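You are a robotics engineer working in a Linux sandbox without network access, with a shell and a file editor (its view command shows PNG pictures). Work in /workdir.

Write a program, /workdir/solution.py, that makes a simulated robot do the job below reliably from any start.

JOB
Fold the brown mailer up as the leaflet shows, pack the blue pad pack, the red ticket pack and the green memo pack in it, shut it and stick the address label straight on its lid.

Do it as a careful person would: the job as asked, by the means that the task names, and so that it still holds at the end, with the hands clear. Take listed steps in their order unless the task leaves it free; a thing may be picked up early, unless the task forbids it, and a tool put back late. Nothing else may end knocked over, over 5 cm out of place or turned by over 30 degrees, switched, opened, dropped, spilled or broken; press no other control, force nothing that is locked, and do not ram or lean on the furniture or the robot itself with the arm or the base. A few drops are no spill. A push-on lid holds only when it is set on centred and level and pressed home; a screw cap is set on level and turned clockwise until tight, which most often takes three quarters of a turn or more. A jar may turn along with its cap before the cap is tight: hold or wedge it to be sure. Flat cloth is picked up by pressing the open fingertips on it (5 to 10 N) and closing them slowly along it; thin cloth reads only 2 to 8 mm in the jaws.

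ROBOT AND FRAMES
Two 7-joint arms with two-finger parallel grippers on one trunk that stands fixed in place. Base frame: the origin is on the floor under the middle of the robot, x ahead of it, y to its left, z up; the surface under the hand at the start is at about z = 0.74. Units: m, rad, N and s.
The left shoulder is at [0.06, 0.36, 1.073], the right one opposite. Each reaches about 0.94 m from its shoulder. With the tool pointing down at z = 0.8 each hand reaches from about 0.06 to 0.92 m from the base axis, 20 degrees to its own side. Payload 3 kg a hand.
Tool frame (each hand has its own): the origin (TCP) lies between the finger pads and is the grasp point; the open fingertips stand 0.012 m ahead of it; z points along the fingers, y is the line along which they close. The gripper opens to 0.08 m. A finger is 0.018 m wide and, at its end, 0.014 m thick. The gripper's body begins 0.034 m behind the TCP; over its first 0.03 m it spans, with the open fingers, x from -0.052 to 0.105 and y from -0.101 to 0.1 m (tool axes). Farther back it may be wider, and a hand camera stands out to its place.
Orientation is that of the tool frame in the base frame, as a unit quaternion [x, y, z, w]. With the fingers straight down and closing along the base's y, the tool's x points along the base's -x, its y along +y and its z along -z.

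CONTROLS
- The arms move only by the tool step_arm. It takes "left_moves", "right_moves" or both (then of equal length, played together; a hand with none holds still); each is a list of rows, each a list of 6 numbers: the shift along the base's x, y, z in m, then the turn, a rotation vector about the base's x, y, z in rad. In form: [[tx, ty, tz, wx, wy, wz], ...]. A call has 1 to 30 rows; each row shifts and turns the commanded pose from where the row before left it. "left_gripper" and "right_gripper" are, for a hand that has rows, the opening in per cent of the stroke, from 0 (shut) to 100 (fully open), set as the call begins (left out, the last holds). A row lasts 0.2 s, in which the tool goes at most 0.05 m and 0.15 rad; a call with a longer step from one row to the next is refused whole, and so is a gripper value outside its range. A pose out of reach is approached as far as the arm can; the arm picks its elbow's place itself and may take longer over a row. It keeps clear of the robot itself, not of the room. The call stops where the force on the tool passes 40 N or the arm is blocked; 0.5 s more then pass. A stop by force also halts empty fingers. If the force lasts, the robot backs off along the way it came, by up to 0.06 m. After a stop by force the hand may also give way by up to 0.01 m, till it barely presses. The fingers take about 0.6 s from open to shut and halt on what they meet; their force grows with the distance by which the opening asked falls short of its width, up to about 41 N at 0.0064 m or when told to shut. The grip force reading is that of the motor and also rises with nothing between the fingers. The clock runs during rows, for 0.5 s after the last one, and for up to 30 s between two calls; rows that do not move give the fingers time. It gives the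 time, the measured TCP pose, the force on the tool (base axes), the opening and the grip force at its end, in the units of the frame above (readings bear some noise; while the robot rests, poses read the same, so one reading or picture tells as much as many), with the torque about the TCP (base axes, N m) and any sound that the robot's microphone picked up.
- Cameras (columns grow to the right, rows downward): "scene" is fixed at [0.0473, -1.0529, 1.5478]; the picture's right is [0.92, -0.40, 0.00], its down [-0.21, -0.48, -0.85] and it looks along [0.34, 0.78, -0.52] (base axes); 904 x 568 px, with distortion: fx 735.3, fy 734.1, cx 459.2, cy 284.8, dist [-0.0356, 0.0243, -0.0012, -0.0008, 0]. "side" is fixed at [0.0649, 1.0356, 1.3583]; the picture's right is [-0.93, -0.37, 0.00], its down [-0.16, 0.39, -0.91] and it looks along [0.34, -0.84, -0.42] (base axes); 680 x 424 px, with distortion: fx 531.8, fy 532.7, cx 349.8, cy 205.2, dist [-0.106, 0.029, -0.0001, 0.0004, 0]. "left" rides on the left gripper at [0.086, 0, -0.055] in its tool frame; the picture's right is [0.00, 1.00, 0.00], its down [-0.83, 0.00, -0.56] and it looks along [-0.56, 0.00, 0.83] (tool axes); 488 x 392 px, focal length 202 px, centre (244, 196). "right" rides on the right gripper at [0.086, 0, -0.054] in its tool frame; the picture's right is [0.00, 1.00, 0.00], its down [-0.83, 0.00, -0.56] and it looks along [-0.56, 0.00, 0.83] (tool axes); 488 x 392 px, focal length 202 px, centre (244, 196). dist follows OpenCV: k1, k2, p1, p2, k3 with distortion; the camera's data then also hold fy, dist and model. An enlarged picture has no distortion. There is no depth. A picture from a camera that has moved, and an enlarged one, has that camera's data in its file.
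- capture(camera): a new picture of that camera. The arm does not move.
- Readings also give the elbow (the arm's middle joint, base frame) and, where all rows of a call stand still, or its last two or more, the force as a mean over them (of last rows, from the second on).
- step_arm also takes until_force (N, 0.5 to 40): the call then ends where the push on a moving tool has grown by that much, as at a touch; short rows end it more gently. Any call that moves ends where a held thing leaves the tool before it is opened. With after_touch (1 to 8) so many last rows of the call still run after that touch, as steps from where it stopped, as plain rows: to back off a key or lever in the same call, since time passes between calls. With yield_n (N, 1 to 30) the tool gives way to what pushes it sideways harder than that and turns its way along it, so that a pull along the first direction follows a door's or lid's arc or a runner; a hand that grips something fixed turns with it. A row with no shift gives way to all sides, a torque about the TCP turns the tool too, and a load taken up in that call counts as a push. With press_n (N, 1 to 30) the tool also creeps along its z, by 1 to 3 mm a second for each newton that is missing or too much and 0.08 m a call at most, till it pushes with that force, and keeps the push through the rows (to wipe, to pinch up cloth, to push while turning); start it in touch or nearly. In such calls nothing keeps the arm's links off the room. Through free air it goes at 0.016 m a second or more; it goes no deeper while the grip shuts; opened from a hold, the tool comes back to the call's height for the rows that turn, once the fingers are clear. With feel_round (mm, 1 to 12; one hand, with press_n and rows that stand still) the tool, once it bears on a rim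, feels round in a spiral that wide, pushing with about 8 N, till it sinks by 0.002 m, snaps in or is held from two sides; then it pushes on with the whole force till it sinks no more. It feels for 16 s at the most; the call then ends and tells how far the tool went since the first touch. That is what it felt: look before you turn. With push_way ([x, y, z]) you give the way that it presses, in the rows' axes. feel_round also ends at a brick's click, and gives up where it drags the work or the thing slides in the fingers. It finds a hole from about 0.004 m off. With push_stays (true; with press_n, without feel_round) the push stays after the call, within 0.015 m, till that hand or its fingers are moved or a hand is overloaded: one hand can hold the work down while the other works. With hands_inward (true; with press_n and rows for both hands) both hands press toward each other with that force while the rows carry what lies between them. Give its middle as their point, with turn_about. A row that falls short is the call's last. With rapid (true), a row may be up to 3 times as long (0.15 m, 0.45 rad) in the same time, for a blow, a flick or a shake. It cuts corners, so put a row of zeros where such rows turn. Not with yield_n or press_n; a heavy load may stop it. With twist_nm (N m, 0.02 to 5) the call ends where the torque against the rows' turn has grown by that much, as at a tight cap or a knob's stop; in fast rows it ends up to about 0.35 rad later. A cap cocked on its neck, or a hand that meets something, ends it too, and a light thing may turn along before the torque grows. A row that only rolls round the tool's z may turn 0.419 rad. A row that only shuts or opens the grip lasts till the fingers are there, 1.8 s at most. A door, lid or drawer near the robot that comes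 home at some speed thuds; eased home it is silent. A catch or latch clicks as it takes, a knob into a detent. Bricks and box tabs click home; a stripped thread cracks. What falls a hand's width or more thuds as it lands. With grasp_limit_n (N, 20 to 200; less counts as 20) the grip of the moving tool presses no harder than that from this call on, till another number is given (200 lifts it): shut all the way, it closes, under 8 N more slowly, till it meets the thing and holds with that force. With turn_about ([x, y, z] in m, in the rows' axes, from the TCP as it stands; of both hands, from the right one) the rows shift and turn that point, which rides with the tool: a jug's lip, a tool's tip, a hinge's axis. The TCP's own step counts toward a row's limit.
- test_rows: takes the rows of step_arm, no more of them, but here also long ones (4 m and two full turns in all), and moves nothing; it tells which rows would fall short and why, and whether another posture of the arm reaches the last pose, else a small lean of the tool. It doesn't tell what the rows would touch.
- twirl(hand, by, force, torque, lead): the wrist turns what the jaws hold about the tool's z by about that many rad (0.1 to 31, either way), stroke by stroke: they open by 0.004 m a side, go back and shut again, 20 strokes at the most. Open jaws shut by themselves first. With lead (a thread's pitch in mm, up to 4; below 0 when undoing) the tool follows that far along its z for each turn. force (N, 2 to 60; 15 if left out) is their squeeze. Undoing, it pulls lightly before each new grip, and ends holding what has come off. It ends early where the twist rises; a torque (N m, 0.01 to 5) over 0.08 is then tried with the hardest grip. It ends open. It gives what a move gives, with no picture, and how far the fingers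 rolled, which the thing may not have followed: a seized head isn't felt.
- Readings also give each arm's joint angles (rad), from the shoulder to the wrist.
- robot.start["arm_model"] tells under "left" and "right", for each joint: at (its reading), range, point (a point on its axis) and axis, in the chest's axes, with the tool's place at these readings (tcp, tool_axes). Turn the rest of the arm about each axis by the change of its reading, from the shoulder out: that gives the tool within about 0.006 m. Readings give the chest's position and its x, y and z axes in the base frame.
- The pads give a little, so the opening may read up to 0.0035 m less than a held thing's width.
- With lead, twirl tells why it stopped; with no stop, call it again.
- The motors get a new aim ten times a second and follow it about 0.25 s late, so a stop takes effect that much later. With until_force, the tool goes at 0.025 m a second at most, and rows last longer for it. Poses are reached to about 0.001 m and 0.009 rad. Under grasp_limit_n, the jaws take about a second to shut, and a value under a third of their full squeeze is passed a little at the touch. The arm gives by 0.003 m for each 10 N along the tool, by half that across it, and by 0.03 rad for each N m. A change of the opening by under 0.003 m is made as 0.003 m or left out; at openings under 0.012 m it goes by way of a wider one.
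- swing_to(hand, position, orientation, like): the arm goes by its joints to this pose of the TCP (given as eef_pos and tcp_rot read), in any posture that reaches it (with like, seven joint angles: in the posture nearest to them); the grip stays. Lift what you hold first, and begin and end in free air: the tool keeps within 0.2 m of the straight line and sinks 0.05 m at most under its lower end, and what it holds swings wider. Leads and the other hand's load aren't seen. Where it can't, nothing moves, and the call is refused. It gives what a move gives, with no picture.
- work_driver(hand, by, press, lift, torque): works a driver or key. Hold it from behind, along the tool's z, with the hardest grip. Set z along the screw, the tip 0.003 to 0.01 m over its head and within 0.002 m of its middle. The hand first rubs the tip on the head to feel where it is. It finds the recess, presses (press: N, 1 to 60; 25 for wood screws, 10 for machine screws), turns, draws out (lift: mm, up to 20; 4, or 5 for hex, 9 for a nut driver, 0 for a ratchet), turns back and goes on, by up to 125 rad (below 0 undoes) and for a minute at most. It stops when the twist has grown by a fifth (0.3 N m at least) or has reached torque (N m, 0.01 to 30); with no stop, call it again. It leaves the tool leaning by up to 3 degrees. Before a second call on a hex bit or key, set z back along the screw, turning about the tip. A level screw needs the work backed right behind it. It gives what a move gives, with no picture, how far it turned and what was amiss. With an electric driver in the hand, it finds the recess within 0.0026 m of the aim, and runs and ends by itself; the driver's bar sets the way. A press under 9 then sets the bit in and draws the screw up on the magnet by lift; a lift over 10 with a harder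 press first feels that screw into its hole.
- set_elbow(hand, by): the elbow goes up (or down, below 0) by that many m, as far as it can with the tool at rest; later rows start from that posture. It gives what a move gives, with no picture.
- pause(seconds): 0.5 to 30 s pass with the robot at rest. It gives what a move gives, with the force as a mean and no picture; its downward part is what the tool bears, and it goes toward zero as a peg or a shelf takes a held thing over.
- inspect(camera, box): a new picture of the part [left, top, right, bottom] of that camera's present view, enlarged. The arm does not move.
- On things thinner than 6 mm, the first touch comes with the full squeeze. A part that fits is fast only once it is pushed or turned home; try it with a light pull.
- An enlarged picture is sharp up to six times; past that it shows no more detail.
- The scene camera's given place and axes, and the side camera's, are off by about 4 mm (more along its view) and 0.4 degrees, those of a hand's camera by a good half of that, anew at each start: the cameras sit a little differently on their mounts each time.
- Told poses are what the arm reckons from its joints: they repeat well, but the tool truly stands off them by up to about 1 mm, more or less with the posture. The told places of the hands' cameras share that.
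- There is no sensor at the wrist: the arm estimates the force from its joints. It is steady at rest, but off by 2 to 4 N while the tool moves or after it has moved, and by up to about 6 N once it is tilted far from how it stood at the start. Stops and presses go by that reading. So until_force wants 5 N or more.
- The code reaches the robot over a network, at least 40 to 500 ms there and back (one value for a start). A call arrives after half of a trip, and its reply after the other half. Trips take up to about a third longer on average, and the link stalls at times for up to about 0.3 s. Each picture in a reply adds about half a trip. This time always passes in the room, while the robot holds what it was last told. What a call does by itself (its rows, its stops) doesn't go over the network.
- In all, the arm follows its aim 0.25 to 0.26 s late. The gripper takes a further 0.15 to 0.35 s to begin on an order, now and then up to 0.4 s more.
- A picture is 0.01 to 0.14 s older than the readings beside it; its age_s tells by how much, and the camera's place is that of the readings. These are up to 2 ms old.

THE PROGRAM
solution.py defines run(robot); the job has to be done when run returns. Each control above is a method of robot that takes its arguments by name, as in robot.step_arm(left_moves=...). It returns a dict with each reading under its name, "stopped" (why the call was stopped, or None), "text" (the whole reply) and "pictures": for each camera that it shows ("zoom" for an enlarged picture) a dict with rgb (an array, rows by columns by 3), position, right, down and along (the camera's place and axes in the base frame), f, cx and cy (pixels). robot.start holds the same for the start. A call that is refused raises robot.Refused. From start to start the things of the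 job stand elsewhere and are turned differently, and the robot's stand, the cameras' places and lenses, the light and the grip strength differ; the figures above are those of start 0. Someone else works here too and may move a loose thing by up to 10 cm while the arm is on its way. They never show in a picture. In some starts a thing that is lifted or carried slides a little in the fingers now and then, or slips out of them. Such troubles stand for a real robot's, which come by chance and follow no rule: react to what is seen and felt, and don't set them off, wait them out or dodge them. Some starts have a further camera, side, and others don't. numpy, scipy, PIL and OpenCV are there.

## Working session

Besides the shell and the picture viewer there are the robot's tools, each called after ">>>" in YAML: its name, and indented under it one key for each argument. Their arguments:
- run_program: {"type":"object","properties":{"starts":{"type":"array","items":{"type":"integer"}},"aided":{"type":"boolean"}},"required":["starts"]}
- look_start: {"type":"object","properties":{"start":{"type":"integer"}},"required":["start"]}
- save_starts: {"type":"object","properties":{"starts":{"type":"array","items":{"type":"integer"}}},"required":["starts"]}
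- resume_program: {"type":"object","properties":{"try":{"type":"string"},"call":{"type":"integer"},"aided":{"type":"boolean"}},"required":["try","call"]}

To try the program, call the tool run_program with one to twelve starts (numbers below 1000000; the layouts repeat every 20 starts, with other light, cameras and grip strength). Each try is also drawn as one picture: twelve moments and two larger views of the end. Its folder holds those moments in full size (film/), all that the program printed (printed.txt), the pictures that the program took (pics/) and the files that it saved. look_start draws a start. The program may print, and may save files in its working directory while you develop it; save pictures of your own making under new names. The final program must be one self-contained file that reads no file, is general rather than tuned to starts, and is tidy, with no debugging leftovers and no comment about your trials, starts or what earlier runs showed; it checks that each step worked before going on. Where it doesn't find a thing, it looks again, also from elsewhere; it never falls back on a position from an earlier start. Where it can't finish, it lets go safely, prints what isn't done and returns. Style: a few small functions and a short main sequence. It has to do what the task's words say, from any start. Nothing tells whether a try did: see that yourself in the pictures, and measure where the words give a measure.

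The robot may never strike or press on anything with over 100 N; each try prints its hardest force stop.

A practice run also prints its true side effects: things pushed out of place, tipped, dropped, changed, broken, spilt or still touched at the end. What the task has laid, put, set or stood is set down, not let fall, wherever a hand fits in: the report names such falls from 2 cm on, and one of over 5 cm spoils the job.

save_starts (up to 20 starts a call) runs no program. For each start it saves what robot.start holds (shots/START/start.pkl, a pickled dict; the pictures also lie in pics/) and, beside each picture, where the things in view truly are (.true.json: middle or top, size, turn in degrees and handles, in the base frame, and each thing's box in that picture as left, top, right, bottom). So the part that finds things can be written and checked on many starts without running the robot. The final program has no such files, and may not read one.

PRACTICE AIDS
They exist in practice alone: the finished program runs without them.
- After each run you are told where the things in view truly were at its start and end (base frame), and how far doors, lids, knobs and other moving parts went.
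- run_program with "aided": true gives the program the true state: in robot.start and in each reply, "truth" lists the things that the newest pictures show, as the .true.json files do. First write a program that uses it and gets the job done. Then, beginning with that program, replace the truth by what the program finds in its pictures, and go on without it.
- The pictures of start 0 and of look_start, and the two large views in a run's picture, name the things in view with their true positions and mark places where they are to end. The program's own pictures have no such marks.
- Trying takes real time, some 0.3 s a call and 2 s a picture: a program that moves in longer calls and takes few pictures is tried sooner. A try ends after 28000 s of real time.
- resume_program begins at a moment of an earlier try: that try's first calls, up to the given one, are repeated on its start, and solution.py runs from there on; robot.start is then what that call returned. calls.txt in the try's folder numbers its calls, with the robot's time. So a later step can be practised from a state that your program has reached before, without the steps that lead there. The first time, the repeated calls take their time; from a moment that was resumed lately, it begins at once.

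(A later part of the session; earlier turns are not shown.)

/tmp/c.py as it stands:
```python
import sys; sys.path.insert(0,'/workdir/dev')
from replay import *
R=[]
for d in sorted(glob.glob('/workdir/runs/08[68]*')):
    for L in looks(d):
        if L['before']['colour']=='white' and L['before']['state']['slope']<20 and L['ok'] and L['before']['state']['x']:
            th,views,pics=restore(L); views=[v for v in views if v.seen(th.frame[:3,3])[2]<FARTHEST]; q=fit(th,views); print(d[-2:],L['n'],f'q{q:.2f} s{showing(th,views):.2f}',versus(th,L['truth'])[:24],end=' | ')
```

```bash
cd /workdir && cat src/d.py
```

```text
# --------------------------------------------------------------------- stages

PLACES = np.mgrid[330:620:12, -200:201:12, -30:31:7.5].reshape(3, -1).T.astype(float)


def shifts(box):
    """The places that the mailer can be dragged to."""
    return box.place + np.mgrid[-150:151:4, -150:151:10, :1].reshape(3, -1).T


def crease(hand, stroke, fold, least, most):
    """Make a fold with the stroke, unless it is there already, and see that it stays within these angles."""
    bench, box = hand.bench, hand.bench.mailer
    if least <= box.state[fold] <= most and not bench.rehearsing:
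        return
    try:
        perform(hand, lambda: (stroke(hand, box), hand.park()))
    finally:
        box.expect(fold, (least + most) / 2)
    bench.locate(box)
    bench.check(least <= box.state[fold] <= most, f'the fold "{fold}" stands at {box.state[fold]:.0f} degrees')


def while_held(holder, hold, work, liked, **needs):
    """Take hold of the mailer, slide it to where there is room for the work, and do that."""
    bench, box = holder.bench, holder.bench.mailer
    bench.locate_all()
    place = bench.best_place(lambda: (hold(holder, box), work()), liked, PLACES, **needs)

    def action():
        hold(holder, box)
        carry(holder, box, **place)
        holder.other.park()
        bench.locate(box)
        work()

    perform(holder, action)


def drag_to(hand, top, work, liked, **needs):
    """Drag the mailer, by its face at the height `top`, to where there is room for the work."""
    bench, box = hand.bench, hand.bench.mailer
    bench.locate_all()
    for _ in range(5):
        place = bench.best_place(work, (*liked, box.state['yaw']), shifts(box), **needs)
        if abs(place['x'] - box.state['x']) < 6 and abs(place['y'] - box.state['y']) < 25:
            return
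        perform(hand, lambda: drag(hand, box, place, top))


def move_pack(hand, pack, put):
    """Pick the pack up, with whichever grip is easiest, and `put(along, tilt)` it somewhere, or else back."""
    def move(along, tilt):
        fetch(hand, pack, along, tilt)
        origin = dict(pack.state)
        try:
            put(along, tilt)
        except Trouble:
            if is_held(hand, pack):
                hand.rise(110)
                set_down(hand, pack, along, tilt, origin)
            raise
        hand.park()

    perform(hand, *[partial(move, along, tilt) for tilt in (15, 0, -15) for along in (U, -U)])


def make_room(bench):
    """Set aside the packs that lie where the mailer is going to be while it is still wide."""
    hand = bench.left
    bench.locate(*bench.packs)
    bench.claimed = footprint([])
    bench.rehearse(lambda: (raise_front_wall(bench), raise_back_wall(bench), close_side(bench, hand)))
    for pack in bench.packs:
        if (grown(bench.claimed, 5) & footprint(pack.solids(pack.frame))).any():
            place = bench.spare_place(pack)
            move_pack(hand, pack, lambda along, tilt: set_down(hand, pack, along, tilt, place))
            bench.locate(pack)


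def raise_front_wall(bench):
    box, hand, holder = bench.mailer, bench.right, bench.left

    def pinned(u, force, stroke, least, most):
        pin(holder, box, u * U + 15 * holder.out, U, 42, -U, force)
        crease(hand, stroke, 'front', least, most)
        holder.rise(40)

    def work():
        hand.park()
        if box.state['front'] < 14:
            pinned(0, 12, lift_front_wall, 14, 48)
        pinned(33, 16, fold_front_wall, 68, 98)
        holder.park()

    drag_to(holder, CARD, lambda: (work(), hold_front(hand, box)), (460, 30))
    perform(holder, work)


def raise_back_wall(bench):
    box, hand, holder = bench.mailer, bench.left, bench.right

    def pin_side():
        release_front(holder, box)
        pin(holder, box, 180 * holder.out, holder.out, 24, holder.out, grip=50)

    def start():
        break_back_crease(holder, box)
        box.expect('back', 25)
        reach_under_tuck(hand, box)
        box.expect('back', 38)
        pin_side()
        box.expect('back', 79)
        sweep_back_wall(hand, box)
        hand.park()

    def work():
        if box.state['back'] < 60:
            perform(hand, start)
            bench.locate(box)
            bench.check(box.state['back'] > 60, 'the back wall did not come up')
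        else:
            pin_side()
        box.state['back'] = min(box.state['back'], 78)
        crease(hand, crease_back_wall, 'back', 79, 93)
        unpin(holder)

    while_held(holder, hold_front, work, (470, 20, 13))


def close_side(bench, hand):
    """Turn both ears in and roll the side wall over them."""
    box, holder, outer = bench.mailer, hand.other, f'{hand.name} outer'
    first = box.state[f'{holder.name} top'] < 45

    def back_ear(hand, box):
        carry(holder, box, pitch=20)
        fold_back_ear(hand, box)
        hand.park()
        carry(holder, box, pitch=0)
        box.expect('back', box.state['back'])

    def leave():
        release_front(holder, box)
        holder.park()

    def roll():
        try:
            (raise_side if box.state[outer] < 25 else catch_side)(hand, box)
        finally:
            for fold in SIDE_FOLDS:
                box.expect(f'{hand.name} {fold}', 55)
        squeeze_side(hand, box)
        if not first:
            leave()
        lock_side(hand, box)
        hand.park()
        bench.check(box.state[outer] == 90, f'the {hand.name} side wall did not lock')

    def work():
        crease(hand, back_ear, f'{hand.name} back ear', 60, 120)
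        crease(hand, fold_front_ear, f'{hand.name} front ear', 60, 120)
        if first:
            perform(hand, lambda: (nudge_back_wall(hand, box), hand.park()))
        perform(hand, roll)
        if first:
            leave()

    if box.state[outer] != 90:
        while_held(holder, hold_front, work, (525, 20 - 40 * hand.sign, -3 + 4 * hand.sign))
    for ear in ('front ear', 'back ear'):
        box.fix(f'{hand.name} {ear}', 90)
    box.state.update(front=89, back=89)
    box.slack.update(lid=3, tuck=4)


def fold_lid_flaps(bench, hand):
    """Fold the hand's wing in; after the second wing, lay the lid back."""
    box, holder = bench.mailer, hand.other

    def lay_back(hand, box):
        open_lid(hand, box)
        box.expect('tuck', 60)

    def work():
        crease(hand, fold_wing, f'{hand.name} wing', 60, 124)
        box.fix(f'{hand.name} wing', 92)
        if box.state[f'{holder.name} wing'] > 45:
            crease(hand, lay_back, 'lid', -75, -39)
        release_side(holder, box)
        holder.park()

    while_held(holder, hold_side, work, (510, 40 * hand.sign, -7 * hand.sign))


def put_in(hand, pack, floor):
    bench, box = hand.bench, hand.bench.mailer

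    def put(_, tilt):
        stow(hand, box, pack, floor, tilt)
        bench.check(hand.sees(pack), f'the {pack.name} is not in the mailer')

    bench.locate(box, others=[pack])
    move_pack(hand, pack, put)


def pack_up(bench):
    box, hand, holder = bench.mailer, bench.left, bench.right

    def leave():
        release_front(hand, box)
        hand.park()
        if bench.rehearsing:
            pin_rim(holder, box)
            lower_lid(hand, box)

    def work():
        pin_rim(holder, box)
        for count, pack in enumerate(bench.packs):
            if not pack.state['z']:
                put_in(hand, pack, CARD + count * PACK_HEIGHT)
        unpin(holder)

    while_held(hand, hold_front, leave, (500, -30, 0), pack_room=85)
    perform(holder, work)


def shut_lid(bench):
    box, hand, holder = bench.mailer, bench.left, bench.right

    def shut(hand, box):
        tuck_in(hand, box)
        box.fix('tuck', 90)

    def work():
        pin_rim(holder, box)
        bench.locate(box)
        if box.state['lid'] < -39:
            perform(hand, lambda: (nudge_wing(hand, box), hand.park()))
        if box.state['lid'] < 60:
            crease(hand, lower_lid, 'lid', 16, 50)
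        crease(hand, shut, 'lid', 86, 96)
        unpin(holder)

    bench.locate(box)
    perform(holder, work)


def bring_label(bench):
    """Peel the label off, lay it straight on the lid and tack it there."""
    box, label, hand, helper = bench.mailer, bench.label, bench.right, bench.left

    def carry_over():
        hand.go(corner_grip(label_spot(box), HOVER + 60 * H), step=20)
        bench.locate(box)
        hand.go(corner_grip(label_spot(box), HOVER), step=12, wait=2)

    def lay():
        frame = straighten_label(hand, label, box)
        lay_label(hand, frame)
        label.put(label_spot(box))
        hand.has_label = False
        tack_label(helper, label.frame)
        leave_label(hand, frame)
        hand.park()
        unpin(helper)

    def stick():
        carry_over()
        perform(helper, lay)

    def bring():
        peel(hand, label)
        bench.check(not helper.sees(label), 'the label stays on its feeder')
        hand.has_label = True
        stick()

    if hand.has_label:
        stick()
    elif label.state['z'] == LABEL_HEIGHT:
        bench.locate(box, label)
        apron = placed(label.frame, prism(oblong(-140, 0, -200, 60), 0, 0))
        drag_to(helper, RIM, lambda: (carry_over(), lay_label(hand, label_spot(box))), (500, 0), keep_off=[apron])
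        perform(hand, bring)


def press_label(bench):
    box, label, hand = bench.mailer, bench.label, bench.left
    bench.locate(box, label)
    perform(hand, lambda: (smooth_label(hand, label.frame), hand.park()))
    bench.locate(box, label)
    shift, turn = twist(label.frame, label_spot(box))
    bench.check(np.abs(shift).max() < 15 and abs(turn[2]) < 5, 'the label is not straight on the lid')
    bench.check(box.state['lid'] > 86, 'the lid has come open')


STAGES = [
    ('find the things', Bench.survey),
    ('make room', make_room),
    ('raise the front wall', raise_front_wall),
    ('raise the back wall', raise_back_wall),
    ('close the left side', lambda bench: close_side(bench, bench.left)),
    ('close the right side', lambda bench: close_side(bench, bench.right)),
    ('fold the right wing', lambda bench: fold_lid_flaps(bench, bench.right)),
    ('fold the left wing and the tuck', lambda bench: fold_lid_flaps(bench, bench.left)),
    ('put the packs in', pack_up),
    ('shut the lid', shut_lid),
    ('lay the label on the lid', bring_label),
    ('press the label down', press_label),
]


def succeeds(bench, name, stage):
    """Try a stage up to five times; each try takes up what is left of it."""
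    for _ in range(5):
        try:
            stage(bench)
            return True
        except Trouble as trouble:
            print(f'{name}: {trouble}')
            bench.let_go()
    return False


def run(robot):
    bench = Bench(robot)
    for index, (name, stage) in enumerate(STAGES):
        if not succeeds(bench, name, stage):
            bench.right.has_label = False
            bench.let_go()
            print('not done:', '; '.join(name for name, _ in STAGES[index:]))
            return
    print('done')
```

```bash
cd /workdir && sed -n 1,400p src/c.py
```

```text
class Bench:
    """The robot, the table and what is known of the things on it."""

    def __init__(self, robot):
        self.robot, self.readings, self.clicks, self.script = robot, robot.start, 0, None
        self.hands = self.right, self.left = Hand(self, 'right', -1), Hand(self, 'left', 1)
        self.mailer = Thing('brown mailer', 'brown', mailer_panels())
        self.mailer.state['x'], self.mailer.slack['pitch'] = 450, 0.5
        self.packs = [Pack('blue pad pack', 'blue', 120, 52), Pack('red ticket pack', 'red', 100, 50),
                      Pack('green memo pack', 'green', 85, 55)]
        self.label = Thing('address label', 'white', LABEL_PANELS)
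        self.label.state['z'] = LABEL_HEIGHT
        self.views = self.table = self.clutter = self.claimed = None
        self.last_moved = self.right

    @property
    def rehearsing(self):
        return self.script is not None

    @property
    def loose_packs(self):
        return [pack for pack in self.packs if not pack.state['z']]

    def call(self, control, **arguments):
        try:
            self.readings = getattr(self.robot, control)(**arguments)
        except self.robot.Refused as refusal:
            raise Trouble(f'{control} refused: {refusal}')
        self.clicks += 'click' in self.readings['text']
        return self.readings

    def check(self, condition, complaint):
        if not (condition or self.rehearsing):
            raise Trouble(complaint)

    def rehearse(self, action):
        """The action's script: (hand, pose, whether the hand may take a new posture there), step by step."""
        actors = [*self.hands, self.mailer, self.label, *self.packs]
        saved = [{key: copy(value) if isinstance(value, dict) else value for key, value in vars(actor).items()}
                 for actor in actors]
        outer, self.script = self.script, []
        action()
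        script, self.script = self.script, outer
        for actor, attributes in zip(actors, saved):
            vars(actor).update(attributes)
        return script

    def recognise(self, thing, views):
        """Fit the thing where it is expected, else wherever on the table it shows."""
        expected = dict(thing.state)
        for anywhere in (False, True):
            if anywhere:
                search(thing, views, GRID[::2, ::2][self.table[::2, ::2]])
            near = [view for view in views if view.seen(thing.frame[:3, 3])[2] < FARTHEST]
            if near and fit(thing, near) > 0.55 and showing(thing, near) > 0.22:
                thing.fresh = []
                return True
            thing.state.update(expected)
        return False

    def look(self, *things):
        """Look at the things from where the hands are; returns those that are not seen."""
        if self.rehearsing:
            return []
        self.views = [hand.view() for hand in self.hands]
        return [thing for thing in things if not self.recognise(thing, self.views)]

    def locate(self, *things, others=()):
        """Find the things, from more places if need be; the others are only noted where they show."""
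        missing = [thing for thing in self.look(*things, *others) if thing in things]
        for hand in self.hands[::-1]:
            if missing and hand.parked:
                hand.look_down()
                self.views.append(hand.view())
                hand.park()
                missing = [thing for thing in missing if not self.recognise(thing, self.views)]
        if missing:
            raise Trouble(f'cannot find the {missing[0].name}')

    def locate_all(self):
        """Find the mailer and the loose packs; one that shows between its walls has got in already."""
        self.locate(self.mailer, others=self.loose_packs)
        for pack in self.loose_packs:
            if (np.abs(placed(np.linalg.inv(self.mailer.frame), pack.frame[:3, 3])[:2]) < (BASE_U, BASE_V)).all():
                pack.state['z'] = CARD

    def survey(self):
        """Find the table and the things, and learn from the flat blank how the cameras sit."""
        views = []
        for hand in self.hands:
            hand.mount[:] = 0
            hand.look_down()
            views.append(hand.view())
        self.table = footprint([GRID[bare_table(views)]])
        search(self.mailer, views, GRID[::2, ::2][self.table[::2, ::2]])
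        self.check(fit(self.mailer, views) > 0.3, f'cannot find the {self.mailer.name}')
        close_ups = []
        for hand in self.hands:
            hand.travel(self.mailer.tool(160 * hand.out + 50 * H, -H, hand.out), grip=80)
            close_ups.append(hand.view())
            hand.park()
            views.append(hand.view())
        agreement = fit(self.mailer, views + close_ups, [hand.mount for hand in self.hands])
        self.check(agreement > 0.7, f'cannot find the {self.mailer.name}')
        bare = bare_table(views)
        self.table = footprint([GRID[bare]])
        for thing in (*self.packs, self.label):
            if not self.recognise(thing, views):
                self.locate(thing)
        known = footprint([solid for thing in (self.mailer, *self.packs) for solid in thing.solids(thing.frame)])
        known = grown(known, 7) | grown(footprint([placed(self.label.frame, FEEDER)]), 15)
        self.clutter = grown(shrunk(shrunk(self.table, 5) & ~bare & ~known, 5), 5)

    def under_packs(self, but=None):
        return footprint([pack.solids(pack.frame)[0] for pack in self.loose_packs if pack is not but])

    def best_place(self, action, liked, places, pack_room=0, keep_off=()):
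        """The one of the places (x, y, yaw) for the mailer, near the liked one, with room for the action.

        In a rehearsal, packs can still be set aside; the room that is needed is then noted in `claimed`.
        """
        box, script = self.mailer, self.rehearse(action)
        own = filled(box.solids(np.eye(4)))
        cost, hands = (((places - liked) / (50, 70, 15)) ** 2).sum(1), []
        for hand in {hand for hand, _, _ in script}:
            poses = np.linalg.inv(box.frame) @ [pose for mover, pose, _ in script if mover is hand]
            hands += [np.c_[placed(pose, HAND_BALLS[:, :3]), HAND_BALLS[:, 3]] for pose in poses]
            cost += 0.02 * hand.arm.stretch(poses, places) ** 2
        hands = np.concatenate(hands)

        def crowding(mask, top):
            on_the_way = [lack(mask, own, top, box.place + share * (places - box.place), 0) for share in (0.3, 0.6)]
            return (np.array([lack(mask, np.r_[own, hands], top, places, 15), *on_the_way]) ** 2).sum(0)

        cost += np.minimum(0.05 * crowding(self.under_packs(), PACK_HEIGHT + 5), 3 if self.rehearsing else np.inf)
        cost += 0.1 * crowding(footprint([placed(self.label.frame, FEEDER)]), LABEL_HEIGHT + 12)
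        cost += 0.05 * crowding(self.clutter, TALL)
        cost += lack(self.table, hands, -3, places, 8) ** 2
        if box.state['front'] > 45:
            cost += lack(~self.table, own[np.abs(own[:, 1]) < 200], CARD, places, 12) ** 2
        if pack_room:
            cost += 0.02 * lack(self.under_packs(), own, np.inf, places, pack_room) ** 2
        if len(keep_off):
            cost += 0.05 * lack(footprint(keep_off), own, np.inf, places, 0) ** 2
        best = places[cost.argmin()]
        if self.rehearsing:
            way = box.place + np.linspace(0, 1, 8)[:, None] * (best - box.place)
            self.claimed |= covered(own, PACK_HEIGHT + 5, way) | covered(hands, PACK_HEIGHT + 5, best[None])
        return dict(zip(('x', 'y', 'yaw'), best))

    def spare_place(self, pack):
        """A place for the pack outside the claimed room, where it is easy to pick up again."""
        places = np.mgrid[280:740:10, 100:520:10, -90:90:22.5].reshape(3, -1).T
        own = filled(pack.solids(np.eye(4)))
        cost = (((places - pack.place) / (120, 120, 120)) ** 2).sum(1)
        cost += 0.01 * self.left.arm.stretch(tool(60 * H, -H, U)[None], places, least=320) ** 2
        others, mailer = self.under_packs(but=pack), footprint(self.mailer.solids(self.mailer.frame))
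        for mask, wanted, weight in ((self.claimed, 28, 0.05), (self.clutter, 90, 0.05), (others, 35, 0.05),
                                     (others, 24, 5), (mailer, 12, 5), (~self.table, 20, 0.05), (~self.table, 10, 50)):
            cost += weight * lack(mask, own, np.inf, places, wanted) ** 2
        return dict(zip(('x', 'y', 'yaw'), places[cost.argmin()]))

    def let_go(self):
        """Open the hands and take them clear, the working one first; one that is hemmed in tries again.

        A hand that carries the label keeps it, since it can't be put down anywhere else.
        """
        for attempt, hand in enumerate(2 * [self.last_moved, self.last_moved.other]):
            try:
                if not (hand.parked or hand.has_label):
                    if attempt > 1:
                        self.call('set_elbow', hand=hand.name, by=0.1)
                    hand.aim = hand.measured()
                    hand.grip(max(40, 1000 * hand.reading('gripper_width')))
                    hand.rise(60)
                    hand.park()
            except Trouble as trouble:
                print(trouble)
        self.mailer.state['pitch'] = 0.0


def perform(hand, *ways):
    """Act in the easiest of the ways, after the parked hand has taken the best posture for it."""
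    if hand.bench.rehearsing:
        hand.bench.script.append((hand, hand.aim, True))
        ways[0]()
    else:
        ways[hand.take_posture([hand.bench.rehearse(way) for way in ways])]()


def approach(hand, thing, pose, grip, height=200):
    """Go to `pose()` beside a loose thing, and follow it if it has been moved meanwhile."""
    for _ in range(4):
        before = thing.place
        hand.travel(pose(), grip, height)
        if hand.bench.look(thing):
            hand.park()
            hand.bench.locate(thing)
        elif np.abs(thing.place - before).max() < 4:
            return
    raise Trouble(f'the {thing.name} does not stay in place')


# ------------------------------------------------ holding and moving the mailer

def pin(hand, box, point, toward, tilt, x, force=28, grip=72):
    """Press the fingertips on a flat panel, with the hand leaning out of the way."""
    def pose():
        return box.tool(point + CARD * H, lean(toward, tilt), x, (9 * np.sign(toward @ x), 0, 12))

    approach(hand, box, lambda: rigid(30 * H) @ pose(), grip)
    hand.touch(pose())
    hand.press(force)


def unpin(hand):
    hand.rise(40)
    hand.park()


def drag(hand, box, place, top):
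    """Shift the mailer under pressing fingertips; it lags behind them by about a fifth."""
    approach(hand, box, lambda: box.tool((10, 0, top + 25), -H, -U), 72)
    hand.touch(box.tool((10, 0, top), -H, -U))
    shift = np.array([place['x'] - box.state['x'], place['y'] - box.state['y'], 0])
    hand.go(wait=4, press_n=12, push_way=[0, 0, -1])
    hand.go(rigid(1.2 * shift) @ hand.aim, step=4, press_n=12, push_way=[0, 0, -1])
    box.state.update(place)
    unpin(hand)
    hand.bench.locate(box)


def front_grip(hand, box, fold, back=0):
    grip = tool(FRONT_CREASE + 58 * hand.out + (52 + back) * H, lean(hand.out, 20), hand.out)
    return box.frame @ about(FRONT_CREASE, (fold - 90) * V) @ grip


def hold_front(hand, box):
    """Pinch the front wall and stand it upright."""
    approach(hand, box, lambda: front_grip(hand, box, box.state['front'], 50), 44)
    hand.go(front_grip(hand, box, box.state['front']), step=15)
    hand.grip(0)
    hand.bench.check(hand.holds(0.5, 6), 'missed the front wall')
    hand.go(*[front_grip(hand, box, fold) for fold in np.linspace(box.state['front'], 90, 4)], step=8)
    box.state['front'] = 90


def release_front(hand, box):
    hand.grip(50)
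    hand.go(front_grip(hand, box, 85, 60), step=20)


def side_grip(hand, box, back=0):
    fingers = lean(-U, 25)
    return box.tool(-29.5 * U + 80 * hand.out + 62 * H - back * fingers, fingers, -U)


def hold_side(hand, box):
    approach(hand, box, lambda: side_grip(hand, box, 60), 40, height=270)
    hand.go(side_grip(hand, box), step=15)
    hand.grip(0)
    hand.bench.check(hand.holds(4, 14), 'missed the side wall')


def release_side(hand, box):
    hand.grip(40)
    hand.go(side_grip(hand, box, 70), step=20)


def pin_rim(hand, box):
    """Press on the outer edge of a side wall, which leaves the inside and the lid's way free."""
    def pose():
        return box.tool(-8 * U + 80 * hand.out + 77.7 * H, lean(hand.out, 38), hand.out, (-9, 0, 12))

    approach(hand, box, lambda: moved(pose(), box.frame[:3, :3] @ (30 * hand.out + 12 * H)), 0)
    hand.touch(pose())
    hand.press(22)


def carry(hand, box, step=12, **goal):
    """Bring the held mailer to a new place, pitch or fold of its front wall."""
    def front_wall():
        return box.frame @ about(FRONT_CREASE, box.state['front'] * V)

    grip, start, poses = np.linalg.inv(front_wall()) @ hand.aim, dict(box.state), []
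    for share in np.linspace(0, 1, 9)[1:]:
        box.state.update({key: start[key] + share * (end - start[key]) for key, end in goal.items()})
        poses.append(front_wall() @ grip)
    hand.go(*poses, step=step)
    hand.bench.check(hand.holds(0.5, 14), f'the {box.name} slipped out of the fingers')


# -------------------------------------------------------------------- folding

def on_panel(crease, flat, fold, reach, off=MID):
    """A point `reach` along a panel that is folded up from `flat`, and `off` behind its middle."""
    return crease + reach * arc(flat, H, fold) + off * arc(flat, H, fold - 90)


def resting(point, normal, z, x, y=0, half=13.5):
    """The tool pose whose fingertip, centred on the tool's `y`, rests on a plane through the point."""
    axes = tool(point, z, x)[:3, :3]
    return tool(point + normal * (np.abs(normal @ axes) @ (9, half, 0)), z, x, (0, y, 12))


def under_front(hand, box, fold, reach, tilt, depth=2):
    point = on_panel(FRONT_CREASE + 35 * hand.out, -U, fold, reach)
    return box.tool(point, lean(-U, tilt), -U, (-9, 0, depth))


def lift_front_wall(hand, box):
    """Feel for the edge of the overhanging wall and lift it far enough to break its crease."""
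    def at(fold, reach):
        return under_front(hand, box, fold, reach, min(14 + fold / 4, 24))

    hand.travel(at(20, 90), 0)
    hand.go(at(0, 84), at(0, 76), step=10)
    hand.go(at(0, 66), step=1, wait=0, until_force=6)
    hand.other.press(12)
    if not hand.bench.rehearsing:
        felt = twist(at(0, 70), hand.aim)[0] * (1, 1, 0)
        box.put(rigid(np.clip(felt, -4, 4)) @ box.frame)
    hand.go(*[at(fold, 69) for fold in range(4, 40, 5)], step=4, wait=0)
    hand.go(*[at(fold, 68) for fold in (45, 52, 60)], step=8)
    hand.go(at(45, 70), at(30, 72), at(30, 90), step=15)


def fold_front_wall(hand, box):
    """Get under the lifted wall and bend it well past upright."""
    def at(*where):
        return under_front(hand, box, *where)

    hand.travel(at(25, 95, 16), 0)
    hand.go(at(12, 82, 16), *[at(fold, 66, min(14 + fold / 4, 24)) for fold in range(12, 76, 7)], step=8, wait=0)
    hand.go(*[at(fold, 58, 23, 12) for fold in (*range(85, 136, 10), 143)], step=6, wait=50)
    hand.go(*[at(fold, 60, 20, 12) for fold in (130, 110, 90, 70)], at(55, 70, 20, 12), at(65, 130, 10, 12), step=20)


def break_back_crease(holder, box):
    """Swing the base up against the pinned back wall, which leaves the lid standing off the table."""
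    hand, front = holder.other, box.state['front']
    pin(hand, box, 100 * U + 52 * hand.out, U, 36, -U, force=20, grip=30)
    carry(holder, box, step=15, pitch=64, front=front - 40)
    carry(holder, box, step=15, pitch=20, front=front - 12)
    hand.go(moved(hand.aim, 60 * hand.out + 200 * H), step=20)
    hand.reckon()
    carry(holder, box, step=15, pitch=0, front=front)


def under_tuck(hand, box, fold, v=67.5):
    point = on_panel(BACK_CREASE + v * hand.out, U, fold, 190, 17)
    return box.tool(point, lean(hand.out, 55), -hand.out, (0, 0, -3))


def reach_under_tuck(hand, box):
    hand.travel(under_tuck(hand, box, 20, 100), 0, height=150)
    hand.go(*[under_tuck(hand, box, fold) for fold in (20, 32, 38)], step=15)


def sweep_back_wall(hand, box):
    """With a finger under the tuck's side edge, take the lid and the back wall over."""
    hand.go(*[under_tuck(hand, box, fold) for fold in (44, 52, *range(60, 131, 10), 136, 142)], step=20, wait=50)
    hand.go(*[under_tuck(hand, box, fold) for fold in (130, 115, 100, 85, 70)], under_tuck(hand, box, 68, 190))


def crease_back_wall(hand, box):
    """Push on the back wall itself, so that it stays upright."""
    def at(fold):
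        point = on_panel(BACK_CREASE + 35 * hand.out, U, fold, 60)
        return box.frame @ resting(point, arc(U, H, fold - 90), lean(U, np.clip(130 - fold, 5, 50)), U)

    behind_lid = (235 * np.cos(np.radians(box.state['back'])) - 4) * U + 40 * H
    behind_lid = moved(at(66), box.frame[:3, :3] @ behind_lid)
    hand.travel(behind_lid, 0, height=290)
    above = upright(moved(behind_lid, 195 * H))
    hand.go(*map(at, (66, 78, 90, 100, 110)), step=8)
    hand.go(*map(at, (120, 128, 134, 140, 144, 148)), step=4, wait=50)
    hand.go(*map(at, (135, 120, 105, 90, 75, 66)), behind_lid, above, step=20)


def nudge_back_wall(hand, box):
    """Tip the standing lid forward: the back ears pass the side wall's top only from an upright back wall."""
    def at(fold, reach=215):
        return box.tool(on_panel(BACK_CREASE + 45 * hand.out, U, fold, reach, 10.5), -H, -U)

    hand.travel(at(55), 0, height=270)
    hand.go(*map(at, (65, 75, 85, 100)), step=15, wait=4)
    hand.go(*map(at, (85, 75, 70)), at(70, 260), step=20)


def fold_front_ear(hand, box):
    def at(fold, reach=36):
        behind = arc(-U, hand.out, fold)
        point = -BASE_U * U + EAR_V * hand.out + 38 * H + reach * arc(hand.out, U, fold)
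        point += behind * (MID + np.abs(behind) @ (9, 6.75, 0))
        return box.tool(point, -H, -U, (0, -42.75 * hand.sign, 12))

    hand.travel(at(-15), 72)
```

```bash
cd /workdir && sed -n 400,724p src/c.py
```

```text
    hand.travel(at(-15), 72)
    hand.go(*map(at, (*range(0, 136, 15), 145, 152)), step=8, wait=25)
    hand.go(*map(at, (130, 110, 90, 70)), at(70, 100), step=20)


def fold_back_ear(hand, box):
    """Hook the ear from behind with one finger, the hand leaning clear of the standing lid."""
    def at(fold, tilt, height=42, du=0, dv=0):
        behind = arc(U, hand.out, fold)
        thick = 9 / np.cos(np.radians(tilt)) + max(0, 60 - height) * np.tan(np.radians(tilt)) * (fold < 90)
        point = (BASE_U + du) * U + (EAR_V + dv) * hand.out + height * H + 38 * arc(hand.out, -U, fold)
        point += behind * (MID + np.abs(behind) @ (thick, 6.75, 0))
        x = arc(-U, -H, tilt)
        fingers = turned(lean(-U, tilt), x * hand.sign * 18 * np.clip(1.5 - fold / 60, 0.3, 1))
        return box.tool(point, fingers, x, (0, -42.75 * hand.sign, 12))

    hand.travel(at(0, 40, 70, -25, 20), 72)
    hand.go(at(0, 40, 49, -10, 20), at(0, 40, 49, 20, 20), at(0, 40, 49, 20), step=10)
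    hand.go(at(0, 40, 48), at(15, 40, 47), at(30, 38, 45), at(45, 36, 44), at(60, 33), at(75, 28),
            at(90, 25, 40, 2), at(105, 25, 38, 4), at(120, 25, 38, 7), at(135, 28, 38, 10),
            at(145, 30, 38, 13), at(153, 30, 38, 16), step=8, wait=25)
    hand.go(*[at(fold, 25, 40, 5) for fold in (130, 110, 90, 75)], at(75, 20, 100, -20), step=20)


def on_side(hand, outer, top, inner, reach):
    """A point on the outside of the inner wall, for these three folds of the side."""
    crease = (BASE_V * hand.out + MID * H + WALL * arc(hand.out, H, outer)
              + WALL_TOP * arc(hand.out, H, outer + top))
    return on_panel(crease, hand.out, outer + top + inner, reach)


def raise_side(hand, box):
    """The holder tips the mailer to let a finger under the side, which then stands it up and bends it in."""
    holder, out = hand.other, hand.out

    def under(point, tilt, depth):
        return box.tool(point + 25 * U, lean(out, tilt), out, (-9, 0, depth))

    def against(folds, reach, tilt, yaw=90, u=0, opened=False):
        fingers = lean(out, tilt)
        x = turned(arc(out, -H, tilt), -hand.sign * yaw * fingers)
        finger = (-38.75 * hand.sign, 6.75) if opened else ()
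        return box.frame @ resting(on_side(hand, *folds, reach) + u * U, arc(out, H, sum(folds) - 90),
                                   fingers, x, *finger)

    level, far = holder.aim, BASE_V if box.state[f'{holder.name} top'] > 45 else 230
    tip = about(-far * out, hand.sign * np.degrees(28 / (230 + far)) * U)
    hand.travel(under(on_side(hand, 0, 0, 0, 90) + 28 * H, 20, -6), 0)
    holder.go(box.frame @ tip @ np.linalg.inv(box.frame) @ level, step=6, wait=2)
    hand.go(under(on_side(hand, 0, 0, 0, 68) + 28 * H, 20, -6), under(on_side(hand, 7, 7, 6, 67), 24, -6), step=6)
    holder.go(level, step=4)
    hand.go(*[under(on_side(hand, outer, 7, 6, 67), 30, -6) for outer in range(12, 37, 6)],
            *[under(on_side(hand, outer, 7, 6, 67), 19 + 0.3 * outer, 0) for outer in range(42, 61, 6)], step=10)
    hand.go(against((70, 7, 6), 54, 28, 0, 20),
            *[against((76, 7, 6), 52, 25, yaw) for yaw in (20, 40, 60, 75, 90)], step=10)
    hand.go(against((76, 7, 6), 52, 25, opened=True), wait=0)
    hand.grip(64)
    hand.go(*[against((outer, top, 9), 50, 25, opened=True)
              for outer, top in ((84, 8), (90, 12), (90, 30), (90, 45), (90, 58))],
            *[against((90, top, 10), 46, 20, u=7, opened=True) for top in (70, 82, 92)], step=8)


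def astride(hand, box, tilt, opening, height, depth=12, off=0):
    """One finger on each side of the side wall, the outer one `off` from it."""
    point = 7 * U + (85 + off) * hand.out + height * H
    return box.tool(point, lean(hand.out, tilt), -U, (0, hand.sign * opening / 2, depth))


def catch_side(hand, box):
    """Push a side wall that has sprung back upright again."""
    hand.travel(astride(hand, box, 35, 64, 70, off=58), 64)
    hand.go(astride(hand, box, 35, 64, 46, off=48), astride(hand, box, 35, 64, 52), step=6)


def squeeze_side(hand, box):
    """Bend the inner wall down between the closing fingers."""
    for top, inner, tilt in ((105, 12, 12), (108, 25, 5), (108, 38, -3)):
        point = on_side(hand, 90, top, inner, 40)
        opening = (85 - point @ hand.out) / np.cos(np.radians(tilt))
        hand.go(box.tool(point + 7 * U, lean(hand.out, tilt), -U, (0, -hand.sign * opening / 2, 12)), step=6)
        hand.grip(opening)
    hand.go(astride(hand, box, -13, 34, 50, -6), step=6)
    for opening, grip in ((28, 28), (22, 22), (19, 0)):
        hand.go(astride(hand, box, -13, opening, 50, -6), grip=grip, step=2, wait=3)


def lock_side(hand, box):
    """Press the inner wall's tab home with the palm, until it clicks.

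    Shut fingers steer the tab over the slot, but only loose ones let it sink in.
    """
    clicks = hand.bench.clicks
    for force in (22, 26, 28, 30, 30):
        hand.go(astride(hand, box, 0, 10, 32), grip=0, step=6, wait=5)
        hand.go(wait=8, press_n=force)
        hand.go(grip=13, wait=12, press_n=force)
        hand.reckon()
        if hand.bench.rehearsing or hand.bench.clicks > clicks:
            for fold in SIDE_FOLDS:
                box.fix(f'{hand.name} {fold}', 90)
            break
    hand.go(astride(hand, box, 0, 10, 42), grip=40, step=6, wait=3)
    hand.go(box.tool(80 * hand.out + 130 * H, -H, -U))


def on_lid(back, reach, off=0):
    """A point `reach` up the lid, which leans back by `back`, and `off` its middle toward the inside."""
    return 52.6 * U + 72.4 * H + reach * arc(H, U, back) + off * arc(-U, H, back)


def on_tuck(back, tuck_back, reach, off=0):
    return on_lid(back, LID) + reach * arc(H, U, tuck_back) + off * arc(-U, H, tuck_back)


def fold_wing(hand, box):
    """Sweep the wing in with one finger; the lid gives way backward as it goes."""
    def at(fold, back, side_tilt=0, tilt=-10, height=52, reach=48):
        behind = arc(U, hand.out, fold)
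        point = on_lid(back, height) + WING_V * hand.out
        across = reach * arc(hand.out, -U, fold) + behind * (MID + np.abs(behind) @ (9, 6.75, 0))
        x = arc(-U, H, tilt)
        fingers = turned(lean(U, tilt), x * hand.sign * side_tilt)
        return box.tool(point + turned(across, back * V), fingers, x, (0, -42.75 * hand.sign, 12))

    hand.travel(at(-12, 12, 25, 18, 45, 100), 72, height=270)
    hand.go(at(-20, 15, 25, 18, 40, 52), step=15)
    hand.go(at(0, 0, 25, 16, 40), at(10, -5, 25, 14, 40), at(22, -5, 25, 12, 40), at(35, -3, 25, 8, 40),
            at(50, 0, 25, 0, 42), at(65, 3, 25, -6, 44), at(80, 6, 25, -10, 46), at(95, 9, 22, -10, 48),
            at(110, 12, 12, -10, 50), at(125, 16, 4), at(137, 20), at(145.5, 24), step=8, wait=8)
    hand.go(at(135, 16), at(120, 10, 6, -8), at(100, 8, 15, -5), at(75, 8, 25, 0), at(70, 8, 25, 0, 52, 100), step=20)


def open_lid(hand, box):
    """Take the tuck and lay the lid back, clear of the packs' way; the upright tuck is folded by that."""
    def at(back, tuck_back, reach=46):
        return box.tool(on_tuck(back, tuck_back, reach) + 25 * hand.out, lean(U, tuck_back), hand.out)

    start = 90 - box.state['back'] - box.state['lid']
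    hand.travel(at(start, start - box.state['tuck'], 80), 60, height=270)
    hand.go(at(start, start - box.state['tuck']), step=15)
    hand.grip(0)
    hand.bench.check(hand.holds(0.5, 6), 'missed the tuck')
    hand.go(*[at(back, -back / 10) for back in (*range(10, 91, 10), 97, 104)], step=12, wait=4)
    hand.go(*[at(back, 2 - back / 10) for back in (95, 85, 75, 65)], step=15)
    hand.grip(60)
    hand.go(at(65, -4, 110), step=20)


def nudge_wing(hand, box):
    """Tip the wing of the open lid inward, in case it has been brushed outward, where it would catch on the rim."""
    def at(v):
        return box.tool(on_lid(90 - box.state['back'] - box.state['lid'], 45, 45) + v * hand.out, -H, -U)

    hand.travel(at(112), 0, height=230)
    hand.go(at(62), at(85), step=6)
    hand.go(at(112))


def lower_lid(hand, box):
    """Push the lid forward from behind, so that the wings go in."""
    def at(back, reach=84):
        point = on_lid(back, reach, -MID) + 35 * hand.out
        return box.tool(point, lean(U, np.clip(back / 3, 0, 16)), -U, (9, 0, 12))

    hand.travel(box.tool(182 * U + 35 * hand.out + 100 * H, -H, -U), 0, height=230)
    hand.go(*map(at, range(80, -77, -12)), step=15, wait=3)
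    hand.go(*map(at, (-60, -45, -30, -15)), at(-10, 125), step=15)


def tuck_in(hand, box):
    """With one finger on the lid and one on the tuck, steer the tuck behind the front wall and shut the lid."""
    def at(point, tilt, y=-29):
        return box.tool(point + 15 * hand.out, lean(-U, tilt), hand.out, (0, hand.sign * y, 12))

    def bent(lid, tuck, tilt):
        return at(on_tuck(-lid, -lid - tuck, 43, -MID), tilt)

    hand.travel(bent(10, 50, 0), 58, height=240)
    hand.go(bent(24, 58, 0), bent(34, 62, 4), bent(40, 68, 8), bent(43, 80, 14), bent(45, 92, 18),
            bent(47, 104, 18), bent(50, 115, 18), bent(55, 116, 18), bent(60, 115, 18), step=8)
    hand.go(at(-42 * U + 80 * H, 12), at(-47 * U + 80 * H, 6), at(-54 * U + 79 * H, 0), step=4, turn=3)
    hand.go(at(4 * U + 79 * H, 0, 40), grip=80, step=6, wait=3)
    hand.go(at(4 * U + 72 * H, 0, 40), step=2, wait=4)
    hand.rise(40)


# ------------------------------------------------------------- packs and label

def pack_grip(frame, pack, up, along, tilt):
    """Fingers across the pack toward its end `along`, with the hand leaning that way by `tilt`."""
    return frame @ tool(pack.off_middle * along + (PACK_GRIP + up) * H, lean(along, tilt), along)


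def is_held(hand, pack):
    return hand.holds(pack.width - 6, pack.width + 3)


def check_held(hand, pack):
    hand.bench.check(is_held(hand, pack), f'the {pack.name} is not in the fingers')


def fetch(hand, pack, along, tilt):
    def at(up):
        return pack_grip(pack.frame, pack, up, along, tilt)

    approach(hand, pack, lambda: at(37), pack.width + 14, height=230)
    hand.go(at(0), step=8)
    hand.go(grip=0, wait=7, grasp_limit_n=20)
    hand.go(at(30), step=10)
    check_held(hand, pack)


def set_down(hand, pack, along, tilt, place):
    pack.state.update(place)
    hand.travel(pack_grip(pack.frame, pack, 30, along, tilt), height=0)
    check_held(hand, pack)
    hand.go(pack_grip(pack.frame, pack, 1, along, tilt), step=5, until_force=12)
    hand.grip(pack.width + 14)
    hand.rise(50)


def stow(hand, box, pack, floor, tilt):
    """Lower the held pack to `floor`; where the fingers don't fit so far down, slant it to let its far end rest."""
    rise = (LOWEST_TIP - PACK_GRIP - floor) / (pack.length / 2 + pack.off_middle)
    slant = about(-pack.length / 2 * hand.out, np.clip(np.degrees(np.arcsin(rise)), 0, tilt + 16) * hand.sign * U)

    def at(height, aside=3.5):
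        return pack_grip(box.frame @ rigid(aside * hand.out + height * H) @ slant, pack, 0, hand.out, tilt)

    hand.travel(at(30, 215), height=0)
    hand.go(at(90 + floor / 1.5, 175), at(90 + floor / 1.5), step=20)
    check_held(hand, pack)
    hand.go(at(floor + 1), step=5, until_force=18)
    hand.bench.check(hand.aim[2, 3] < at(floor + 25)[2, 3], f'the {pack.name} does not go in')
    pack.put(box.frame @ rigid(floor * H, 90 * H))
    hand.grip(pack.width + 8)
    hand.go(at(110), step=12)


def corner_grip(frame, shift, pitch=28, roll=0):
    """The label's front right corner between the fingers, which come from the right."""
    fingers = turned(lean(-V, 90 - pitch), roll * V)
    return frame @ tool(LABEL_CORNER + shift - 9 * fingers, fingers, turned(-U, roll * V))


def peel(hand, label):
    """Peel the label from a corner; pulled by its middle it would lift the feeder."""
    approach(hand, label, lambda: corner_grip(label.frame, (-12, -32, 12)), 26, height=170)
    hand.go(corner_grip(label.frame, (0, -26, 0)), corner_grip(label.frame, (0, 0, -6)), step=6, wait=2)
    hand.go(grip=0, wait=7, grasp_limit_n=200)
    way = (((0, 0, -1), 8), ((0, 1, 4), 16), ((1, 3, 10), 22), ((3, 6, 18), 25), ((5, 11, 30), 25),
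           ((8, 17, 45), 25), ((10, 22, 85), 25))
    hand.go(*[corner_grip(label.frame, shift, roll=roll) for shift, roll in way], step=3, turn=4.5)
    hand.go(corner_grip(label.frame, (0, 22, 110)), step=15)
    hand.reckon()


def label_spot(box):
    return box.frame @ rigid(RIM * H - 20 * V)


def hanging_label(viewer, label, expected):
    """The frame of the label in the other hand, judged by its free half."""
    hanging = Thing(label.name, label.colour, label.panels)
    hanging.put(expected)
    hanging.state['slope'] = LABEL_SAG
    hanging.slack.update(z=1, slope=2)
    held_half = placed(expected @ about(LABEL_CORNER, -LABEL_SAG * U), prism(oblong(-70, 70, -110, -8), 0, 1))
    for _ in range(3):
        if viewer.bench.recognise(hanging, [viewer.view([held_half])]):
            return rigid((*hanging.place[:2], expected[2, 3]), hanging.state['yaw'] * H)
        viewer.rise(20)
    raise Trouble('the label is not in the fingers')


def straighten_label(hand, label, box):
    """See how the label hangs over the lid and turn it straight; returns the frame for the grip.

    This has to come before the label touches the lid, where it begins to stick.
    """
    frame = label_spot(box)
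    wanted = frame @ rigid(HOVER, -LAYING_TURN * H)
    hand.other.travel(frame @ tool(85 * V + 115 * H, -H, V), 80)
    for _ in range(0 if hand.bench.rehearsing else 4):
        found = hanging_label(hand.other, label, wanted)
        shift, turn = twist(found, wanted)
        if np.linalg.norm(shift) < 3 and abs(turn[2]) < 0.8:
            break
        frame = wanted @ np.linalg.inv(found) @ frame
        hand.go(corner_grip(frame, HOVER), step=5)
    return frame


def lay_label(hand, frame):
    """Lower the held label until its free end lies on the lid."""
    hand.go(corner_grip(frame, (0, 6.7, 34)), corner_grip(frame, (0, 6.7, 26)), corner_grip(frame, (0, 2, 10)),
            corner_grip(frame, (0, 0.5, 4), 45), step=2, turn=4.5, wait=2)


def tack_label(hand, spot):
    """Dab the label's free part down and keep a finger on it."""
    def at(u, v, up=0):
        return spot @ tool((u, v, up), lean(hand.out, 30), hand.out, (9, 0, 12))

    hand.travel(at(16, 50, 36), 0, height=170)
    for u, v in ((16, 34), (-16, 34)):
        hand.touch(at(u, v), force=7)
        hand.rise(10)
    hand.touch(at(0, 26), force=7)
    hand.press(10)


def leave_label(hand, frame):
    hand.grip(8)
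    hand.go(*[corner_grip(frame, (0, v, up), 45) for v, up in ((-5, 10), (-14, 19), (-35, 42))], step=3)
    hand.go(corner_grip(frame, (0, -120, 130), 45))


def smooth_label(hand, spot):
    hand.travel(spot @ tool(45 * H, -H, -U))
    for opening in (50, 19, 0):
        hand.grip(opening)
        for u in (20, 0, -20):
            hand.touch(spot @ tool(u * U, -H, -U), above=10, force=7)
            hand.rise(14)
```

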